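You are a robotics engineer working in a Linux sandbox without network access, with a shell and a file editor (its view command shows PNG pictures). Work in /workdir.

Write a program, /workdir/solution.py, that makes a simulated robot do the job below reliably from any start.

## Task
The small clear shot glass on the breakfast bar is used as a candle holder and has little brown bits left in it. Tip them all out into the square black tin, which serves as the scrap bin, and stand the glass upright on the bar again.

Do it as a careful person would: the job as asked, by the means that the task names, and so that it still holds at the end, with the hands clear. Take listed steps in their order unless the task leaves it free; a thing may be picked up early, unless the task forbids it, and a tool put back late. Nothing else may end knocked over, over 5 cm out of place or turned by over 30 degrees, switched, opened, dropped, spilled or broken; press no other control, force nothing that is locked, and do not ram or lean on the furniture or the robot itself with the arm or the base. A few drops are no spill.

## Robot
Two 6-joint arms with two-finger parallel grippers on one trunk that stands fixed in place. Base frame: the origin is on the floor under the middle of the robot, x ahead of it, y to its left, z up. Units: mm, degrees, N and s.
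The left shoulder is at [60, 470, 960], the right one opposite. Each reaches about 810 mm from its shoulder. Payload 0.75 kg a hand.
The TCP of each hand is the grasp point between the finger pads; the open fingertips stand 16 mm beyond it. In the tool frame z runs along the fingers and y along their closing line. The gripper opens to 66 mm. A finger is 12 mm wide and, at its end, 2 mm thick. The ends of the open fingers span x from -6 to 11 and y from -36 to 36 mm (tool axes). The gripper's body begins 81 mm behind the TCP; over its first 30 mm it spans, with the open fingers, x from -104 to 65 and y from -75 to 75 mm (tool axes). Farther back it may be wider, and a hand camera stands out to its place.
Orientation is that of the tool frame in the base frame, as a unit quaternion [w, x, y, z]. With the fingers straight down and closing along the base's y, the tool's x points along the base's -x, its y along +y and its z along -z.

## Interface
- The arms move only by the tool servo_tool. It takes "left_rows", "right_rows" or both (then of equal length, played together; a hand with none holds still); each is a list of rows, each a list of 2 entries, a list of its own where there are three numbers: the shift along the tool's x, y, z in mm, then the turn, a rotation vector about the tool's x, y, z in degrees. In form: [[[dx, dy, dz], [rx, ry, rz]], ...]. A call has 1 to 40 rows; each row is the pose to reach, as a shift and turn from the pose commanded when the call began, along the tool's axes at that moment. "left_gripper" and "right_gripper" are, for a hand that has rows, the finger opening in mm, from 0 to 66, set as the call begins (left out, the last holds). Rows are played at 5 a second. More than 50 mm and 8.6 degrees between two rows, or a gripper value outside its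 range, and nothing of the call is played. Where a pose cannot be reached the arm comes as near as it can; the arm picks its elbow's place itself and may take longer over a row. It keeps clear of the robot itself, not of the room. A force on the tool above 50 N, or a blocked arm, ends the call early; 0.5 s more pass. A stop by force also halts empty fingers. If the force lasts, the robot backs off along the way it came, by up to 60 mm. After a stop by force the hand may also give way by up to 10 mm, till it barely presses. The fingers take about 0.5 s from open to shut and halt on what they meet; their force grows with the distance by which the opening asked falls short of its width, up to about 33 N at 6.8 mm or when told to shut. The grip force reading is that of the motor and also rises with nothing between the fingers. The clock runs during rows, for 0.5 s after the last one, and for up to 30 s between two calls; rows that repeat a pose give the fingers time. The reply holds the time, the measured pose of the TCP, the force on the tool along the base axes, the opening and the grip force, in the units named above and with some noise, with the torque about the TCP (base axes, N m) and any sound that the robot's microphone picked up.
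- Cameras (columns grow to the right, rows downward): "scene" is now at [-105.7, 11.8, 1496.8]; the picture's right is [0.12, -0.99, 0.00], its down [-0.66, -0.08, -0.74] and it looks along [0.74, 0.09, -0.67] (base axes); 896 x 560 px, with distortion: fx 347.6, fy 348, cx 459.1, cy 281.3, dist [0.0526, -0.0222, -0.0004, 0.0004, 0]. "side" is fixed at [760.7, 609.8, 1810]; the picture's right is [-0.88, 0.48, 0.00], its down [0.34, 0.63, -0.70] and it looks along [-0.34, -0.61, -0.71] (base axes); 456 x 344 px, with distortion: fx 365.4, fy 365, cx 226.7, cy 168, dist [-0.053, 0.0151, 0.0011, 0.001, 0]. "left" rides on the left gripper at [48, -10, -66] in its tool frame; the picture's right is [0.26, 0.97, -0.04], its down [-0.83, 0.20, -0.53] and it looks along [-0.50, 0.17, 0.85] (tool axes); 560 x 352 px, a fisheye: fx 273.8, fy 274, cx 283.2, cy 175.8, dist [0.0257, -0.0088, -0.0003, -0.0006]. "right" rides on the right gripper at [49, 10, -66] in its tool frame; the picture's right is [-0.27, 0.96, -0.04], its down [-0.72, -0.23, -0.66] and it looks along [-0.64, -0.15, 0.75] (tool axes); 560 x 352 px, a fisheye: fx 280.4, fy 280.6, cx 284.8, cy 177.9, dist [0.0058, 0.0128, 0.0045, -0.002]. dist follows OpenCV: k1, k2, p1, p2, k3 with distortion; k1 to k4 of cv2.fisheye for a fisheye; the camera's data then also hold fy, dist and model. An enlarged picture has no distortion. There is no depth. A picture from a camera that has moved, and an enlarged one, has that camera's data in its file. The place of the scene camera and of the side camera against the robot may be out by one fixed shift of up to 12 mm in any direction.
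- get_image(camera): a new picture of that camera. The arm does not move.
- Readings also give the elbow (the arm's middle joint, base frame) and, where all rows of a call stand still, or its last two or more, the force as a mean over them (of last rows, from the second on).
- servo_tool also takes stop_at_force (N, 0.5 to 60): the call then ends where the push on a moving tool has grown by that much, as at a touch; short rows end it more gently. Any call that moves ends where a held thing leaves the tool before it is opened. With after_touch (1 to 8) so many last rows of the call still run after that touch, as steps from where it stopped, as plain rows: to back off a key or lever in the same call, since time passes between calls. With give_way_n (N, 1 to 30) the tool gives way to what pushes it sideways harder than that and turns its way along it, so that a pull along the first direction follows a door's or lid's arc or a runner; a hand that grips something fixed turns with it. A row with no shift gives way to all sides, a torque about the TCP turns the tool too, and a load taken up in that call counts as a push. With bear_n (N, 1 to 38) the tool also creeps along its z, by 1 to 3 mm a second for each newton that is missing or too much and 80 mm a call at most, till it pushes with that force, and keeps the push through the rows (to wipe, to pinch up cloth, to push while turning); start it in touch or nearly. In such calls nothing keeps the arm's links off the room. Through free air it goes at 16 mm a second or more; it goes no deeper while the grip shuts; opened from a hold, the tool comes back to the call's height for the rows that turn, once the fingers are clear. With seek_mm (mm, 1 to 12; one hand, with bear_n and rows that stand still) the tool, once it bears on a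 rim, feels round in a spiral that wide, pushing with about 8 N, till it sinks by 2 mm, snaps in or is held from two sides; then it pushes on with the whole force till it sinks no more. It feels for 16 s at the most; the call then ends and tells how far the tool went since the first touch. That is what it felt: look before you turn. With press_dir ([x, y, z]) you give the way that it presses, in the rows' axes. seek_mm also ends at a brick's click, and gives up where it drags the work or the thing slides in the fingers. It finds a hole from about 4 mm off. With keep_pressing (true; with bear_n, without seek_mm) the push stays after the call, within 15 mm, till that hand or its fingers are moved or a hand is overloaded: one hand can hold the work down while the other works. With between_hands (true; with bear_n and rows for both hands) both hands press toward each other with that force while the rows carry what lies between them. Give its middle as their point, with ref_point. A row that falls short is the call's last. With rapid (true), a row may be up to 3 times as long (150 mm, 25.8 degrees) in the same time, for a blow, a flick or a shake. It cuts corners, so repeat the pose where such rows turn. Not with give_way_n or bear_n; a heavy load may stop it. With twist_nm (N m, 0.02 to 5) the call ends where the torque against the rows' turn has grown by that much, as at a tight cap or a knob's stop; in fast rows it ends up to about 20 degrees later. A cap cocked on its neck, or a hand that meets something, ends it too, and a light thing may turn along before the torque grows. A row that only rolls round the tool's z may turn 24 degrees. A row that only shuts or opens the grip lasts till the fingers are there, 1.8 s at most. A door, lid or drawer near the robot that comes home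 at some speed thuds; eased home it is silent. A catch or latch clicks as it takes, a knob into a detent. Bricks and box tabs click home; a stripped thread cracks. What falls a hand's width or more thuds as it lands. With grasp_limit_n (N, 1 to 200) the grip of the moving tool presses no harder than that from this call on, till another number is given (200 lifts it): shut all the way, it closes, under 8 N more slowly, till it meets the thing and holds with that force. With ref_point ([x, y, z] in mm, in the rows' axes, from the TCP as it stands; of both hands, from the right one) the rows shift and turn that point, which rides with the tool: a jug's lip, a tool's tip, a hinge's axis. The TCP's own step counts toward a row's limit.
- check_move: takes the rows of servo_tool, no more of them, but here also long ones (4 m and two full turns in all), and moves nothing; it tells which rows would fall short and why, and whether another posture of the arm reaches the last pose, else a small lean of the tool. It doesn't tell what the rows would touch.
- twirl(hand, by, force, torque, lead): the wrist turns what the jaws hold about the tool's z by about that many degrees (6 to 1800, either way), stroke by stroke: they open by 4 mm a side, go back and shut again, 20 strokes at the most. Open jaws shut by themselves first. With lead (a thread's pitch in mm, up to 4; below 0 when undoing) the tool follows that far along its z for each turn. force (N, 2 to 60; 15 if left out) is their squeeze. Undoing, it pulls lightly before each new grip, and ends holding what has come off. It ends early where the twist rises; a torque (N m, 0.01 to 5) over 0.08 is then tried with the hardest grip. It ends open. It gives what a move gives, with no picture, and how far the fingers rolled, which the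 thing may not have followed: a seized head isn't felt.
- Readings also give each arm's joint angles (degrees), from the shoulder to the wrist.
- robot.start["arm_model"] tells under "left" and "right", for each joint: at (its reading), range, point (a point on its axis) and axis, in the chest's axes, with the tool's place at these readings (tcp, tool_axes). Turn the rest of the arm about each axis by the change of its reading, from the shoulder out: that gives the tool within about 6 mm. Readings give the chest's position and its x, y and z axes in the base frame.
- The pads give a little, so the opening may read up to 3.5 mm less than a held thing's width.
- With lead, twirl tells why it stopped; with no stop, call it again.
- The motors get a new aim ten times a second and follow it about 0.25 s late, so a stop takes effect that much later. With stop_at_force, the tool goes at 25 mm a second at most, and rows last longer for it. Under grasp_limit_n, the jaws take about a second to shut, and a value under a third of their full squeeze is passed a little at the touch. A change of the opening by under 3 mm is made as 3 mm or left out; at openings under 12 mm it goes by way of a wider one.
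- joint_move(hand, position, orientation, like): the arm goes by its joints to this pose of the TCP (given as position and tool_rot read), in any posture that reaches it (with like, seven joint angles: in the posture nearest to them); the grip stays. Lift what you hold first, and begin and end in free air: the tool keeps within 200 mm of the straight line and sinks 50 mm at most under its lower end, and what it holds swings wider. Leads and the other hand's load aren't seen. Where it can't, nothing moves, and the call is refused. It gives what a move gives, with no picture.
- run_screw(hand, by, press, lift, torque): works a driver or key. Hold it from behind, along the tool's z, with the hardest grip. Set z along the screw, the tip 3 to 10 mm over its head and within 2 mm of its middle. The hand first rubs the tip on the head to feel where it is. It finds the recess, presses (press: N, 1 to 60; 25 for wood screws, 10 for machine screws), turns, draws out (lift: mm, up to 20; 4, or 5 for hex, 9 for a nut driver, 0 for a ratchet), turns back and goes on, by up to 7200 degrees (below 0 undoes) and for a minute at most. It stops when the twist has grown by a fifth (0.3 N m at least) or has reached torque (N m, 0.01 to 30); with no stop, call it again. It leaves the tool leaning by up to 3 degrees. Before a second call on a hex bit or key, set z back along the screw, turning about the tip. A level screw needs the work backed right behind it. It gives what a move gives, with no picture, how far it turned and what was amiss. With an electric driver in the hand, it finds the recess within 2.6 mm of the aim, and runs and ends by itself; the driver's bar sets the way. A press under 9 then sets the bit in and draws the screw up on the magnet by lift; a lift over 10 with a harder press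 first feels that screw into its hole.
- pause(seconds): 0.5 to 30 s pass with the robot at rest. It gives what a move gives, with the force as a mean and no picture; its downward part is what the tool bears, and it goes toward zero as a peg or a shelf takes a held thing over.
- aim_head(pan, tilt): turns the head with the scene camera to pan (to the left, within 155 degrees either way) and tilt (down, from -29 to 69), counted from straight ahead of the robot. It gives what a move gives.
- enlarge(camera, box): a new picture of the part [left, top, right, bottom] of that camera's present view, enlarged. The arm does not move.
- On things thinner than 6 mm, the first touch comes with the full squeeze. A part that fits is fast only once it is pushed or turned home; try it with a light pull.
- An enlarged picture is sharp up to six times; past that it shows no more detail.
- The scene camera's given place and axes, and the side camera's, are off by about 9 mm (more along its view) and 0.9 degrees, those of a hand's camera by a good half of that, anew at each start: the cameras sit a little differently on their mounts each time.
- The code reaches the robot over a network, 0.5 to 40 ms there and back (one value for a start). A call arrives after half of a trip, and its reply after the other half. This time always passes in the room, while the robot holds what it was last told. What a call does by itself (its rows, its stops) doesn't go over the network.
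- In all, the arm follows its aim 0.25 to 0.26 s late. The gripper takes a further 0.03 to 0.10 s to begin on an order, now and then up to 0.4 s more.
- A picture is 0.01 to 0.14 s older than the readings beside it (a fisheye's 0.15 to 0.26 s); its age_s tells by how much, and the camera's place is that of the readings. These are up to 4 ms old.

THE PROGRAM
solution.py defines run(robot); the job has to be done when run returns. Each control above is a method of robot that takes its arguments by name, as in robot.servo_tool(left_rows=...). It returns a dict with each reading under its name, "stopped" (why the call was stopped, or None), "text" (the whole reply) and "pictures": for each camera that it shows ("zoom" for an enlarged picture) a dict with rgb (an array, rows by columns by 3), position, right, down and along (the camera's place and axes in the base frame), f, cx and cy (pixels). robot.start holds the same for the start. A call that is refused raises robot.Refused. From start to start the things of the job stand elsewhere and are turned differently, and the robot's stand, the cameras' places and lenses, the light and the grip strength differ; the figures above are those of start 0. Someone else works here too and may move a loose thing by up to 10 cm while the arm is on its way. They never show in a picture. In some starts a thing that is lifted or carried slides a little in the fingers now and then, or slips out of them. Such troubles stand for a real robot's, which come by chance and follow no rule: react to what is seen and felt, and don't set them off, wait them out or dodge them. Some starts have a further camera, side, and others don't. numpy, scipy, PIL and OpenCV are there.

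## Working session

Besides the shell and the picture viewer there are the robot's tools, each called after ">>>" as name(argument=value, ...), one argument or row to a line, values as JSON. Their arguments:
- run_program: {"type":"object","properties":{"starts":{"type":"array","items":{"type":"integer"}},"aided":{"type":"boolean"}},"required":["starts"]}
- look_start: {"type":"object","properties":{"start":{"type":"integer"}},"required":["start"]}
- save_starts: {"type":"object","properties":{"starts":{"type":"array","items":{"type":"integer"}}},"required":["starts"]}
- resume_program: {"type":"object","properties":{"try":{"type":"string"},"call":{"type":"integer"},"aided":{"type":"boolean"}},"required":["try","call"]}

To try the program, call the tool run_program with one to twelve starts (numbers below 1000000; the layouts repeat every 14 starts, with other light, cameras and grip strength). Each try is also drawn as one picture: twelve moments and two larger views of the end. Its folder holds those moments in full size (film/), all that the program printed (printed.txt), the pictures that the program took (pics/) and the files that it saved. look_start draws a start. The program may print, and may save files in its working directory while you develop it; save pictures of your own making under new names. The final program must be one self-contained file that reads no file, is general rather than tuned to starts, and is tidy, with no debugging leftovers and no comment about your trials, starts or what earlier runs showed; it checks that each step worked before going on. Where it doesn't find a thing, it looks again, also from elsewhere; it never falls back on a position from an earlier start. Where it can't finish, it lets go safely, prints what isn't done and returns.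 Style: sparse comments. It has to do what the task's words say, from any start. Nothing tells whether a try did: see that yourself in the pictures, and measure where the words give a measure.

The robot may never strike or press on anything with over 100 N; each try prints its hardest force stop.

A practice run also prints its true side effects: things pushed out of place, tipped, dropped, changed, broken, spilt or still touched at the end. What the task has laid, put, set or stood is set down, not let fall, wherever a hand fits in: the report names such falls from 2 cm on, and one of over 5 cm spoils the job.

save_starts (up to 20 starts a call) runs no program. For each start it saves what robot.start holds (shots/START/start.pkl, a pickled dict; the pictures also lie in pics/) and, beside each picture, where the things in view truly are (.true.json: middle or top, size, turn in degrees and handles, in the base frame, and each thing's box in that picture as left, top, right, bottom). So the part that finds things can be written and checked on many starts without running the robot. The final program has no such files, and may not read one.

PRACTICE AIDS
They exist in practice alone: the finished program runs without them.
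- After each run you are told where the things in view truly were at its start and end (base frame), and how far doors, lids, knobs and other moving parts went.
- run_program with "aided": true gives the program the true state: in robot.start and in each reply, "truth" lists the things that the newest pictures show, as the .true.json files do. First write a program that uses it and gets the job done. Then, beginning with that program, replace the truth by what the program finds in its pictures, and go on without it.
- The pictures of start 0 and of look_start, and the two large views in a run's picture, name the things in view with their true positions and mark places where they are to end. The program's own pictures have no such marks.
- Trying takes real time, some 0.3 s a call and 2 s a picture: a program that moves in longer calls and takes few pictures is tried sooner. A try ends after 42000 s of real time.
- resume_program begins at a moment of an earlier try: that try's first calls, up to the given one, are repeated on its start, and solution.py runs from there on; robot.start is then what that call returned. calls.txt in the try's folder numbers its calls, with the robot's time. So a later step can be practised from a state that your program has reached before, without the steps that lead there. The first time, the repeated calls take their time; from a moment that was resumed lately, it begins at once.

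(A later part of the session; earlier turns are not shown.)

```bash
cd /workdir && ls && cat build.sh && cat src/a_base.py src/b_things.py
```

```text
__pycache__
build.sh
dev
pics
runs
shots
solution.py
src
start0
cd /workdir
if [ "$1" = final ]; then cat src/[a-e]_*.py | grep -v 'print("DBG' > solution.py; else cat src/[a-e]_*.py src/z_dev.py > solution.py; fi
cat src/[a-e]_*.py > dev/sol.py
python3 -m py_compile solution.py
"""Empty the shot glass into the square tin and stand it on the bar again."""
from dataclasses import dataclass
from itertools import product

import cv2
import numpy as np
from scipy import ndimage
from scipy.optimize import least_squares, minimize
from scipy.spatial.transform import Rotation

UP = np.array([0.0, 0.0, 1.0])

# Usual sizes in mm: first guesses, scaled by what the cameras measure.
BAR_HEIGHT, BAR_THICKNESS = 910.0, 38.0
TIN_SIDE, TIN_FOOT, TIN_HEIGHT = 200.0, 186.0, 40.0
RIM_RADIUS, FOOT_RADIUS, GLASS_HEIGHT = 21.8, 16.5, 55.0

GRIP_POINT = np.array([2.0, 0.0, -3.0])  # where the glass's axis crosses the pads, tool frame
GRIP_FORCE = 22
OPEN = 66
POUR_TILT = 132


class Unfinished(Exception):
    """A step did not work."""


class GlassLost(Unfinished):
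    """The glass has left the fingers."""


def unit(v):
    v = np.asarray(v, float)
    return v / (np.linalg.norm(v, axis=-1, keepdims=True) + 1e-12)


def turn(axes, *degrees):
    return Rotation.from_euler(axes, degrees if len(axes) > 1 else degrees[0], degrees=True).as_matrix()


def flat(degrees):
    a = np.radians(degrees)
    return np.stack([np.cos(a), np.sin(a), np.zeros_like(a)], -1)


def circle(n):
    return flat(np.arange(n) * 360 / n)


def bearing(v):
    return np.degrees(np.arctan2(v[1], v[0]))


def apart(a, b):
    return np.linalg.norm((a - b)[..., :2], axis=-1)


def at_height(p, z):
    return np.array([p[0], p[1], z], float)


def level_grid(centre, half, step):
    g = np.arange(-half, half + step / 2, step)
    return np.stack(np.meshgrid(g, g, [0], indexing="ij"), -1)[:, :, 0] + centre


def sample(img, uv):
    points = np.clip(uv, -1e4, 1e4).reshape(-1, 2).astype(np.float32)
    n = len(points)
    points = np.pad(points, ((0, -n % 256), (0, 0))).reshape(-1, 256, 2)
    out = cv2.remap(img, points, None, cv2.INTER_LINEAR, borderMode=cv2.BORDER_REPLICATE)
    return out.reshape(-1, *img.shape[2:])[:n].reshape(uv.shape[:-1] + img.shape[2:])


def blur(img, sigma):
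    return cv2.GaussianBlur(img.astype(np.float32), (0, 0), sigma)


def disc(radius):
    return cv2.getStructuringElement(cv2.MORPH_ELLIPSE, (2 * round(radius) + 1,) * 2)


def fill_hull(mask, uv):
    hull = cv2.convexHull(np.round(np.clip(uv, -3e3, 3e3) * 16).astype(np.int32))
    return cv2.fillConvexPoly(mask, hull, 1, shift=4)


class View:
    """A picture with its camera."""

    def __init__(self, picture):
        self.rgb = np.ascontiguousarray(picture["rgb"], np.uint8)
        self.size = np.array(self.rgb.shape[1::-1])
        self.p = np.array(picture["position"], float)
        self.R = Rotation.from_matrix(np.c_[picture["right"], picture["down"], picture["along"]]).as_matrix()
        self.f = np.array([picture["f"], picture.get("fy", picture["f"])], float)
        self.c = np.array([picture["cx"], picture["cy"]], float)
        self.fisheye = picture.get("model") == "fisheye"
        self.dist = np.array(picture.get("dist", np.zeros(5)), float)
        self.log = np.log(blur(self.rgb, 0.7) + 8)
        self.hidden = np.zeros(self.rgb.shape[:2], np.uint8)

    def project(self, points):
        x, y, z = np.moveaxis((points - self.p) @ self.R, -1, 0)
        k = self.dist
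        if self.fisheye:
            r = np.hypot(x, y) + 1e-9
            angle = np.arctan2(r, z)
            s = np.minimum(angle, 1.4) ** 2
            gain = angle * (1 + s * (k[0] + s * (k[1] + s * (k[2] + s * k[3])))) / r
            return np.stack([x * gain, y * gain], -1) * self.f + self.c
        x, y = x / np.maximum(z, 1), y / np.maximum(z, 1)
        s = np.minimum(x * x + y * y, 2.6)
        gain = 1 + s * (k[0] + s * (k[1] + s * k[4])) + np.clip(2 * (k[2] * y + k[3] * x), -0.1, 0.1)
        return np.stack([x * gain + k[3] * s, y * gain + k[2] * s], -1) * self.f + self.c

    def look_up(self, img, points):
        return sample(img, self.project(points))

    def sees(self, points):
        uv = self.project(points)
        return ((uv >= 0) & (uv <= self.size - 1)).all(-1) & (sample(self.hidden, uv) == 0)

    def cast(self, points, z):
        """Where the lines of sight through these points meet the level z."""
        ray = points - self.p
        return self.p + ray * (z - self.p[2]) / ray[..., 2:]

    def hide(self, solids):
        for points in solids:
            fill_hull(self.hidden, self.project(points))

    def tones(self):
        """Brightness, and red over blue and red over green against the picture's own grey."""
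        red, green, blue = np.moveaxis(blur(self.log, 0.8), -1, 0)
        light, warm, ruddy = (red + green + blue) / 3, red - blue, red - green
        lit = light > np.log(24)
        low, high = np.percentile(warm[lit], [4, 20])
        grey = lit & (warm >= low) & (warm <= high)
        return np.dstack([light, warm - np.median(warm[grey]), ruddy - np.median(ruddy[grey])])


@dataclass
class Tin:
    foot: np.ndarray
    yaw: float
    scale: float

    def outline(self):
        corners = flat(self.yaw + 45 + 90 * np.arange(4))[:, None] * np.sqrt(2)
        arcs = flat(self.yaw + 90 * np.arange(4)[:, None] + [0, 45, 90]) * 12
        rings = [corners * (side / 2 - 12) + arcs + z * UP for side, z in ((TIN_FOOT, 0), (TIN_SIDE, TIN_HEIGHT))]
        return self.foot + np.reshape(rings, (-1, 3)) * self.scale

    def outside(self, points):
        """Distance from the tin as seen from above, below zero within it."""
        out = np.abs((points - self.foot) @ turn("z", self.yaw))[..., :2] - TIN_SIDE / 2 * self.scale
        return np.linalg.norm(np.maximum(out, 0), axis=-1) + np.minimum(out.max(-1), 0)


@dataclass
class Glass:
    rim: np.ndarray
    scale: float
    axis: np.ndarray

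    @property
    def foot(self):
        return self.rim - self.axis * GLASS_HEIGHT * self.scale

    def carried(self, p, R):
        return Glass(p + R @ self.rim, self.scale, R @ self.axis)

    def spokes(self, n):
        side = unit(np.cross(self.axis, [0.05, 1, 0.02]))
        return circle(n) @ np.array([side, np.cross(self.axis, side), self.axis])

    def outline(self, margin=0):
        spokes = self.spokes(12)
        return np.r_[self.rim + self.axis * margin + spokes * (RIM_RADIUS * self.scale + margin),
                     self.foot - self.axis * margin + spokes * (FOOT_RADIUS * self.scale + margin)]


def tin_and_wood(view, grid):
    """How much each grid point looks like dark grey metal, and like wood."""
    light, warm, _ = np.moveaxis(view.look_up(view.tones(), grid), -1, 0)
    seen = view.sees(grid) & (light > np.log(11))
    wood = np.clip((warm - 0.08) / 0.12, 0, 1) * seen
    usual = np.median(light[wood > 0.9]) if (wood > 0.9).any() else light.max()
    metal = (1 - wood) * np.clip((usual + 0.45 - light) / 0.2, 0, 1) * seen
    return metal.astype(np.float32), wood.astype(np.float32), seen


def fit_tin(view, guess, sized):
    """Lay the tin's silhouette over the dark grey patch near the guess; also says how well it fits."""
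    step, half = 2.0, 280
    grid = level_grid(guess.foot, half, step)
    metal, wood, seen = tin_and_wood(view, grid)
    vote = (2 * metal - 1) * seen

    def tin_at(v):
        return Tin(guess.foot + [v[0], v[1], 0], guess.yaw + v[2] / 2, guess.scale + (0 if sized else v[3] / 300))

    def silhouette(tin):
        cells = (view.cast(tin.outline(), guess.foot[2]) - grid[0, 0]) / step
        return fill_hull(np.zeros(seen.shape, np.uint8), cells[:, 1::-1])

    def misfit(v):
        return np.hypot(v[0], v[1]) - vote[silhouette(tin_at(v)) > 0].sum()

    simplex = np.r_[np.zeros((1, 4)), 20 * np.eye(4)]
    fits = [minimize(misfit, np.zeros(4), method="Nelder-Mead",
                     options=dict(initial_simplex=simplex + [0, 0, yaw, 0], xatol=0.5, fatol=3))
            for yaw in (0, -60, 60)]
    tin = tin_at(min(fits, key=lambda fit: fit.fun).x)
    shape = silhouette(tin)
    inside = (shape > 0) & seen
    around = (cv2.dilate(shape, disc(9)) > cv2.dilate(shape, disc(2))) & seen
    if inside.sum() < 0.2 * shape.sum() or around.sum() < 500:
        return tin, 0.0
    return tin, metal[inside].mean() * wood[around].mean()


def find_tin(view, bar_z=None):
    step = 6.0
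    level = BAR_HEIGHT if bar_z is None else bar_z
    grid = level_grid(np.array([500, 0, level + TIN_HEIGHT / 2]), 1000, step)[90:290]
    metal, wood, _ = tin_and_wood(view, grid)
    patch = level_grid(np.zeros(3), 210, step)
    best, pick = np.zeros(metal.shape), np.zeros(metal.shape + (2,))
    for yaw, scale in product(range(0, 90, 10), (0.82, 0.94, 1.06, 1.2)):
        out = np.abs(patch @ turn("z", yaw)).max(-1) - TIN_SIDE / 2 * scale
        inner, band = out < -8, (out > 12) & (out < 36)
        score = cv2.filter2D(metal, -1, inner / inner.sum()) ** 2 * cv2.filter2D(wood, -1, band / band.sum())
        pick[score > best] = yaw, scale
        best = np.maximum(best, score)
    found = []
    for cell in peaks(best, 20, 3, 0.3):
        tin, quality = fit_tin(view, Tin(at_height(grid[cell], level), *pick[cell]), sized=False)
        if bar_z is None:
            # Slide along the line of sight till the tin's size suits the bar's height.
            scale = view.p[2] / ((view.p[2] - level) / tin.scale + BAR_HEIGHT)
            tin = Tin(view.cast(tin.foot, scale * BAR_HEIGHT), tin.yaw, scale)
        if quality > 0.62 and 0.84 < tin.scale < 1.16:
            found.append((quality, tin))
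    return max(found, key=lambda f: f[0])[1] if found else None


def peaks(score, spacing, count, least):
    cells = np.argwhere((score == ndimage.maximum_filter(score, 2 * spacing + 1)) & (score > least))
    return sorted(map(tuple, cells), key=lambda cell: -score[cell])[:count]


def rim_candidates(view, centre, half, step, scales, count):
    """Thin bright level rings of about the rim's size, the best first."""
    grid = level_grid(centre, half, step)
    pad = int(40 / step)
    img = np.pad(blur(view.look_up(view.log[..., 2], grid), 0.7 / step), pad, mode="edge")
    n = len(grid)

    def shifted(offset):
        i, j = np.round(offset[:2] / step).astype(int) + pad
        return img[i:i + n, j:j + n]

    scores = np.zeros((len(scales), n, n), np.float32)
    for (score, scale), way in product(zip(scores, scales), circle(24)):
        r = 0.93 * RIM_RADIUS * scale
        ridge = shifted(way * r) - np.maximum(shifted(way * (r - 4.5)), shifted(way * (r + 4.5)))
        score += np.clip(ridge / 0.15, -0.3, 1) / 24
    best = scores.max(0) * view.sees(grid)
    return [(best[cell], Glass(grid[cell], scales[scores[:, cell[0], cell[1]].argmax()], UP))
            for cell in peaks(best, int(15 / step), count, 0.1)]


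def fit_rim(view, guess):
    """The rim's outer edge in the plane of the guess, and the share of it that shows."""
    spokes, centre, radius = guess.spokes(60), guess.rim, RIM_RADIUS * guess.scale
    plane = spokes[[0, 15]]
    design = np.c_[spokes @ plane.T, np.ones(len(spokes))]
    gap = max(0.45, 1.1 * np.linalg.norm(centre - view.p) / view.f[0])

    def fall(radii):
        inner, outer = (view.look_up(view.log[..., 2], centre + spokes[:, None] * (radii[:, None] + d))
                        for d in (-gap, gap))
        return np.tanh((inner - outer) / 0.4)

    for reach in (3.0, 2.0, 1.2):
        offsets = np.linspace(-reach, reach, 41)
        edge = fall(radius + offsets) - 0.6 * fall(0.855 * (radius + offsets))
        clear, found = edge.max(1) > 0.2, offsets[edge.argmax(1)]
        if clear.sum() < 12:
            return guess, 0.0
        fit = least_squares(lambda v: design[clear] @ v - found[clear], np.zeros(3), loss="cauchy", f_scale=0.4)
        centre, radius = centre + fit.x[:2] @ plane, radius + fit.x[2]
    return Glass(centre, radius / RIM_RADIUS, guess.axis), (np.abs(fit.fun) < 0.55).sum() / len(spokes)


def stands_out(view, tones, glass):
    """Whether a thick foot, bare or under dark bits, shows below this rim, with wood around it."""
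    foot = glass.foot + 10 * glass.axis + np.r_[4 * glass.spokes(4), 10 * glass.spokes(10)]
    around = view.look_up(tones, glass.foot + 36 * circle(20))
    wood = around[:, 1] > 0.14
    if wood.sum() < 4:
        return 0.0
    change = (view.look_up(tones, foot) - np.median(around[wood], 0))
    unlike = np.maximum(-change[:, 0] / 0.45, -change[:, 1] / 0.2)
    return np.clip(unlike, 0, 1).mean() * min(1.0, wood.mean() / 0.7)


def glass_candidates(view, centre, half, step, scales):
    tones = view.tones()
    rated = [(score * stands_out(view, tones, glass), glass)
             for score, glass in rim_candidates(view, centre, half, step, scales, 60)]
    return sorted(rated, key=lambda r: -r[0])


def glass_floor(view, glass):
    """Centre of the glass's pale floor as seen through its mouth, and the share that dark bits cover."""
    spokes, radius = glass.spokes(24), 0.9 * FOOT_RADIUS * glass.scale
    middle = glass.rim - 0.84 * GLASS_HEIGHT * glass.scale * glass.axis
    centres = middle + level_grid(np.zeros(3), 20, 0.8).reshape(-1, 3)[:, :2] @ spokes[[0, 6]]
    blue = view.log[..., 2]
    inner, outer = (view.look_up(blue, centres[:, None] + spokes * r) for r in (radius - 1.5, radius + 2.5))
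    score = np.clip((inner - outer) / 0.3, -1, 1).mean(1) - 2 * inner.std(1)
    centre = centres[score > score.max() - 0.03].mean(0)
    patch = level_grid(np.zeros(3), radius, 0.5).reshape(-1, 3)[:, :2]
    patch = patch[np.linalg.norm(patch, axis=1) < radius - 2.5]
    light = view.look_up(view.log.mean(-1), centre + patch @ spokes[[0, 6]])
    pale = np.median(view.look_up(view.log.mean(-1), glass.rim + spokes * 0.93 * RIM_RADIUS * glass.scale))
    return centre, (light < max(np.percentile(light, 75), pale - 0.3) - 0.5).mean()


def camera_error(views):
    """How far a hand's camera sits from its given place, by the outline of the open fingers (tool frame)."""
    edges = [((12.5, 45.7, -5), (7.9, 36.1, 17.4), 10), ((5.5, 33.3, 17.4), (-0.8, 33.3, 17.4), 4),
             ((-0.8, 33.3, 17.4), (-15.8, 37.5, -24), 12)]
    points, ways = [], []
    for side, (a, b, n) in product((1, -1), edges):
        line = np.linspace(a, b, n + 2)[1:-1] * [1, side, 1]
        points.append(line)
        ways.append(np.tile(side * unit(line[1] - line[0]), (n, 1)))
    points, ways = np.concatenate(points), np.concatenate(ways)

    def contrast(view, shifts, width):
        along = unit(view.project(points + ways) - view.project(points))
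        across = width * np.c_[-along[:, 1], along[:, 0]]
        uv = view.project(points - shifts[:, None])
        outer, inner = sample(view.log, uv + across), sample(view.log, uv - across)
        return np.tanh((outer - inner)[..., 0] / 0.7).mean(-1)

    shift = np.zeros(3)
    for reach, n, width in ((13, 13, 5), (3.6, 7, 2.5), (1.8, 7, 1.5), (0.9, 7, 1.2)):
        steps = np.array(list(product(np.linspace(-reach, reach, n), repeat=3))) * [1, 1, 1.6]
        shifts = shift + steps @ views[0].R.T
        score = np.mean([contrast(view, shifts, width) for view in views], 0)
        shift = shifts[score.argmax()]
    return shift if score.max() > 0.2 else np.zeros(3)
```

```bash
cd /workdir && cat src/c_bar.py src/d_arm.py
```

```text
def bare_wood(view, known):
    """Pixels coloured like the bar at the known points."""
    tones = blur(view.tones(), 1.0)
    samples = view.look_up(tones, known[view.sees(known)])
    light, warm, ruddy = np.median(samples[samples[:, 1] >= np.median(samples[:, 1]) - 0.05], 0)
    off_hue = np.abs(tones[..., 2] - tones[..., 1] * ruddy / warm)
    wood = ((tones[..., 1] > 0.35 * warm) & (tones[..., 1] < warm + 0.4) & (off_hue < 0.06)
            & (tones[..., 0] > light - 0.9) & (tones[..., 0] < light + 0.42))
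    wood = cv2.morphologyEx(wood.astype(np.uint8), cv2.MORPH_CLOSE, disc(1))
    return cv2.morphologyEx(wood, cv2.MORPH_OPEN, disc(2))


def bar_edges(view, feet, shoulders):
    """The edges between the things' feet and the robot, each as inward normal and offset."""
    step, z = 3.0, feet[0, 2]
    grid = level_grid((feet.min(0) + feet.max(0)) / 2, 480, step)
    woodiness = blur(view.look_up(view.tones(), grid) @ [-1.2, 3.5, 3.5], 1.0)
    slope = np.stack(np.gradient(woodiness), -1)
    size = np.linalg.norm(slope, axis=-1)
    use = ndimage.binary_erosion(view.sees(grid), iterations=3) & (size > 0.04)
    points, ways, weights = grid[use], unit(slope[use]), np.minimum(size[use], 0.2)

    def best_line(angle):
        normal = flat(angle)
        start = (feet @ normal).min() + 10
        depth = ((start - points @ normal) / step).astype(int)
        take = (ways @ normal[:2] > 0.93) & (depth >= 0) & (depth < 130)
        votes = np.convolve(np.bincount(depth[take], weights[take], 130), [1, 2, 2, 2, 1], "same")
        offsets = start - (np.arange(130) + 0.5) * step
        votes[offsets < min(s @ normal for s in shoulders)] = 0
        return votes.max(), angle, offsets[votes.argmax()]

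    first = max(best_line(angle) for angle in range(360))
    second = max(best_line(first[1] + side + d) for side in (-90, 90) for d in range(-3, 4))
    edges = []
    for votes, angle, offset in (first, second):
        if votes > 70:
            # Seen from outside, the wood ends at the lower edge of the top.
            beyond = max(0.0, offset - view.p @ flat(angle))
            edges.append((flat(angle), offset + beyond * BAR_THICKNESS / (view.p[2] - z)))
    return edges


class Bar:
    """The bar top: its edges, and how tall the things on it may be."""
    STEP = 5.0

    def __init__(self, view, tin, glass, shoulders):
        self.z = tin.foot[2]
        self.grid = level_grid(at_height((tin.foot + glass.foot) / 2, self.z), 650, self.STEP)
        feet = np.r_[tin.outline()[:12], at_height(glass.foot, self.z) + FOOT_RADIUS * circle(8)]
        self.edges = bar_edges(view, feet, shoulders)
        known = np.concatenate([feet[-1] + r * circle(24) for r in (60, 80, 100)] + [tin.foot + 160 * circle(24)])
        wood = bare_wood(view, known[self.inset(known) > 10])
        excused = fill_hull(np.zeros_like(wood), view.project(tin.outline()))
        excused = fill_hull(cv2.dilate(excused, disc(5)), view.project(glass.outline(5))) | view.hidden
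        solid = ((wood | excused) == 0).astype(np.uint8)
        standing, heights = self.inset(self.grid) > 12, np.zeros(self.grid.shape[:2], np.float32)
        for height in range(0, 120, 8):
            points = self.grid + height * UP
            standing &= (view.look_up(solid, points) > 0) & view.sees(points)
            heights += 8 * standing
        self.heights = cv2.dilate(heights, disc(2))
        self.room = self.STEP * ndimage.distance_transform_edt((heights == 0) & view.sees(self.grid))

    def inset(self, points):
        return np.min([points @ normal - offset for normal, offset in self.edges]
                      + [np.full(points.shape[:-1], 999)], 0)

    def read(self, layer, points):
        cells = np.clip(np.round((points - self.grid[0, 0]) / self.STEP).astype(int), 0, len(layer) - 1)
        return layer[cells[..., 0], cells[..., 1]]


def attitude(heading, pitch, roll=0.0):
    """Tool axes with the fingers along the heading and pitched down; at roll 0 the camera is on top."""
    return turn("ZYZ", heading, 90 + pitch, 180 + roll)


def between(start, end, speed, spin):
    """Evenly spaced poses after start, up to end."""
    (p0, R0), (p1, R1) = start, end
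    swing = Rotation.from_matrix(R0.T @ R1).as_rotvec()
    steps = int(max(np.linalg.norm(p1 - p0) / speed, np.degrees(np.linalg.norm(swing)) / spin)) + 1
    return [(p0 + (p1 - p0) * share, R0 @ Rotation.from_rotvec(swing * share).as_matrix())
            for share in np.linspace(0, 1, steps + 1)[1:]]


def hand_solids(opening, camera):
    """Points on the fingers, the rail, the bracket opposite the camera, the camera and the wrist (tool frame)."""
    half = opening / 2
    finger = np.r_[np.linspace((-2, half, 17), (-30, half + 8, -65), 5),
                   np.linspace((8, half + 3, 17), (22, half + 30, -55), 5)]
    rail = list(product((-24, 24), np.linspace(-75, 75, 7), (-80, -102)))
    bracket = [(x, y, z) for x, z in ((-60, -80), (-98, -97), (-108, -119), (-70, -135)) for y in (-22, 0, 22)]
    eye = camera + np.array(list(product((-8, 18), (-13, 13), (2, -22))))
    wrist = list(product((-32, 32), (-32, 32), (-125, -170, -215)))
    return [np.array(s, float) for s in (finger, finger * [1, -1, 1], rail, bracket, eye, wrist)]


class Arm:
    """One arm. Its postures are: waist, upper arm's rise, elbow's bend, forearm's twist, wrist's bend and roll."""
    LOW = np.array([-140, 10, 10, -168, 12, -171])
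    HIGH = np.array([140, 150, 150, 168, 122, 171])
    EASE = np.array([20, 3, 25, 30, 25, 12])
    TUCKED = np.array([0, 100, 62, 0, 100, 0])

    def __init__(self, robot, hand):
        self.robot, self.hand = robot, hand
        model = robot.start["arm_model"][hand]
        points = np.array(model["point"] + [model["tcp"]], float) + robot.start["chest position"]
        self.shoulder = points[1]
        self.upper, self.fore, self.palm = np.linalg.norm(np.diff(points[[1, 3, 5, 7]], axis=0), axis=1)
        self.held = None
        self.read(robot.start)
        self.command = self.target = (self.p, self.R)
        # Friction leaves each joint short of its command, by one amount going down and another going up.
        self.leads = np.array([[0, -0.1, -1.0, 0, 0, 0], [0, 1.2, 0.1, 0, 0, 0]])
        self.rising = np.full(6, 0.5)
        self.finger_views, self.camera_shift = [], np.zeros(3)
        self.camera = self.in_tool_frame(robot.start["pictures"][hand]).p

    def read(self, reply):
        w, x, y, z = reply[self.hand + "_tool_rot"]
        self.p, self.R = np.array(reply[self.hand + "_position"]), Rotation.from_quat([x, y, z, w]).as_matrix()
        self.opening = reply[self.hand + "_gripper_width"]

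    def posture(self, p, R):
        d = p - self.palm * R[:, 2] - self.shoulder
        bend = np.arccos(np.clip((d @ d - self.upper ** 2 - self.fore ** 2) / (2 * self.upper * self.fore), -1, 1))
        rise = np.arctan2(d[2], np.hypot(*d[:2])) + np.arctan2(np.sin(bend), self.upper / self.fore + np.cos(bend))
        rise, bend = np.degrees([rise, bend])
        wrist = turn("ZY", bearing(d), bend - rise).T @ R @ turn("y", -90)
        return np.r_[bearing(d), rise, bend, Rotation.from_matrix(wrist).as_euler("XYX", degrees=True)]

    def elbow_and_wrist(self, q):
        elbow = self.shoulder + self.upper * turn("ZY", q[0], -q[1])[:, 0]
        return elbow, elbow + self.fore * turn("ZY", q[0], q[2] - q[1])[:, 0]

    def pose(self, q):
        R = turn("ZY", q[0], q[2] - q[1]) @ turn("XYX", *q[3:]) @ turn("y", 90)
        return self.elbow_and_wrist(q)[1] + self.palm * R[:, 2], R

    def strain(self, p, R):
        """Zero for an easy posture, growing toward the joints' ends and infinite past them."""
        q = self.posture(p, R)
        spare = np.minimum(q - self.LOW, self.HIGH - q)
        return np.inf if spare.min() < 0 else 3 * (np.maximum(0, 1 - spare / self.EASE) ** 2).sum()

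    def within_reach(self, p, R):
        """The place p, drawn level toward the shoulder if it lies too far out."""
        d = p - self.palm * R[:, 2] - self.shoulder
        longest = (self.upper + self.fore) * np.cos(np.radians(self.LOW[2] - 2) / 2)
        return p - flat(bearing(d)) * max(0.0, np.hypot(*d[:2]) - np.sqrt(longest ** 2 - d[2] ** 2))

    def solids(self):
        ball = np.r_[circle(8), circle(8)[:, [0, 2, 1]], circle(8)[:, [2, 0, 1]]]
        elbow, wrist = self.elbow_and_wrist(self.posture(self.p, self.R))
        parts = [([self.shoulder, elbow], 45), ([elbow, wrist], 60)]
        parts += [(self.p + s @ self.R.T, 18) for s in hand_solids(self.opening, self.camera)]
        return [(np.array(points)[:, None] + radius * ball).reshape(-1, 3) for points, radius in parts]

    def send(self, poses, **options):
        """Play these poses; says whether all of them were played."""
        p0, R0 = self.command
        rows = [[((p - p0) @ R0).tolist(), Rotation.from_matrix(R0.T @ R).as_rotvec(degrees=True).tolist()]
                for p, R in poses]
        reply = self.robot.servo_tool(**{self.hand + "_rows": rows}, **options)
        self.read(reply)
        played = not reply["stopped"] and "as far as the arm can" not in reply["text"]
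        self.command = poses[-1] if played else (self.p, self.R)
        if not played:
            self.target = self.command
        if self.held and self.opening < 22:
            self.held = None
            raise GlassLost("the glass slipped out of the fingers")
        return played

    def play(self, postures, speed, spin):
        """Go through these postures, by at most speed mm and spin degrees a row."""
        last, poses, run = self.posture(self.p, self.R), [self.command], np.zeros(6)
        for q in postures:
            step = q - last
            run = np.where(step * run < 0, step, run + step)
            self.rising = np.clip(self.rising + step / 0.5, 0, 1)
            aim = q + self.leads[0] + self.rising * (self.leads[1] - self.leads[0])
            poses += between(poses[-1], self.pose(aim), speed, spin)
            last = q
        poses = poses[1:] + poses[-1:]
        self.target = self.pose(last)
        for first in range(0, len(poses), 40):
            if not self.send(poses[first:first + 40]):
                raise Unfinished(f"the {self.hand} arm was stopped on its way")
        return aim - self.posture(self.p, self.R), run

    def follow(self, path, speed=25, spin=7):
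        """Move through free air along straight lines, and learn the joints' lag from where they end."""
        poses = [self.target]
        for pose in path:
            poses += between(poses[-1], pose, 0.8 * speed, 0.8 * spin)
        self.learn(*self.play([self.posture(self.within_reach(p, R), R) for p, R in poses[1:]], speed, spin))

    def learn(self, lag, run):
        for joint in np.flatnonzero(np.abs(run) > 0.5):
            way = int(run[joint] > 0)
            self.leads[way, joint] += 0.7 * (np.clip(lag[joint], -3, 3) - self.leads[way, joint])

    def reach(self, p, R, speed=25, tolerance=3.0):
        self.follow([(p, R)], speed)
        goal = self.posture(*self.target)
        for _ in range(4):
            if np.linalg.norm(self.target[0] - self.p) < tolerance:
                break
            self.leads += 0.6 * np.clip(goal - self.posture(self.p, self.R), -0.8, 0.8) * [1 - self.rising, self.rising]
            self.play([goal], speed, 7)

    def swing(self, goal):
        """Go joint by joint to a posture."""
        start = self.posture(self.p, self.R)
        steps = int(np.abs((goal - start) * [1.3, 1.5, 1.2, 0.6, 0.6, 0.6]).sum() / 7) + 1
        self.learn(*self.play(np.linspace(start, goal, steps + 1)[1:], 48, 8.4))

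    def tuck(self, waist=None):
        """Draw the hand up and in, above everything on the bar, and then turn the waist."""
        now = self.posture(self.p, self.R)
        if np.abs(now - self.TUCKED)[1:].max() > 6:
            self.swing(np.r_[now[0], self.TUCKED[1:]])
        if waist is not None and abs(waist - now[0]) > 3:
            self.swing(np.r_[waist, self.TUCKED[1:]])

    def grip(self, opening):
        self.send([self.command] * 3, **{self.hand + "_gripper": opening}, grasp_limit_n=GRIP_FORCE)

    def in_tool_frame(self, picture):
        view = View(picture)
        view.p, view.R = (view.p - self.p) @ self.R, self.R.T @ view.R
        return view

    def look(self):
        self.read(self.robot.pause(seconds=0.5))
        picture = self.robot.get_image(camera=self.hand)["pictures"][self.hand]
        if self.opening > OPEN - 1.5 and len(self.finger_views) < 3:
            self.finger_views.append(self.in_tool_frame(picture))
            self.camera_shift = camera_error(self.finger_views)
            self.camera = self.finger_views[0].p + self.camera_shift
        view = View(picture)
        view.p = view.p + self.R @ self.camera_shift
        return view
```

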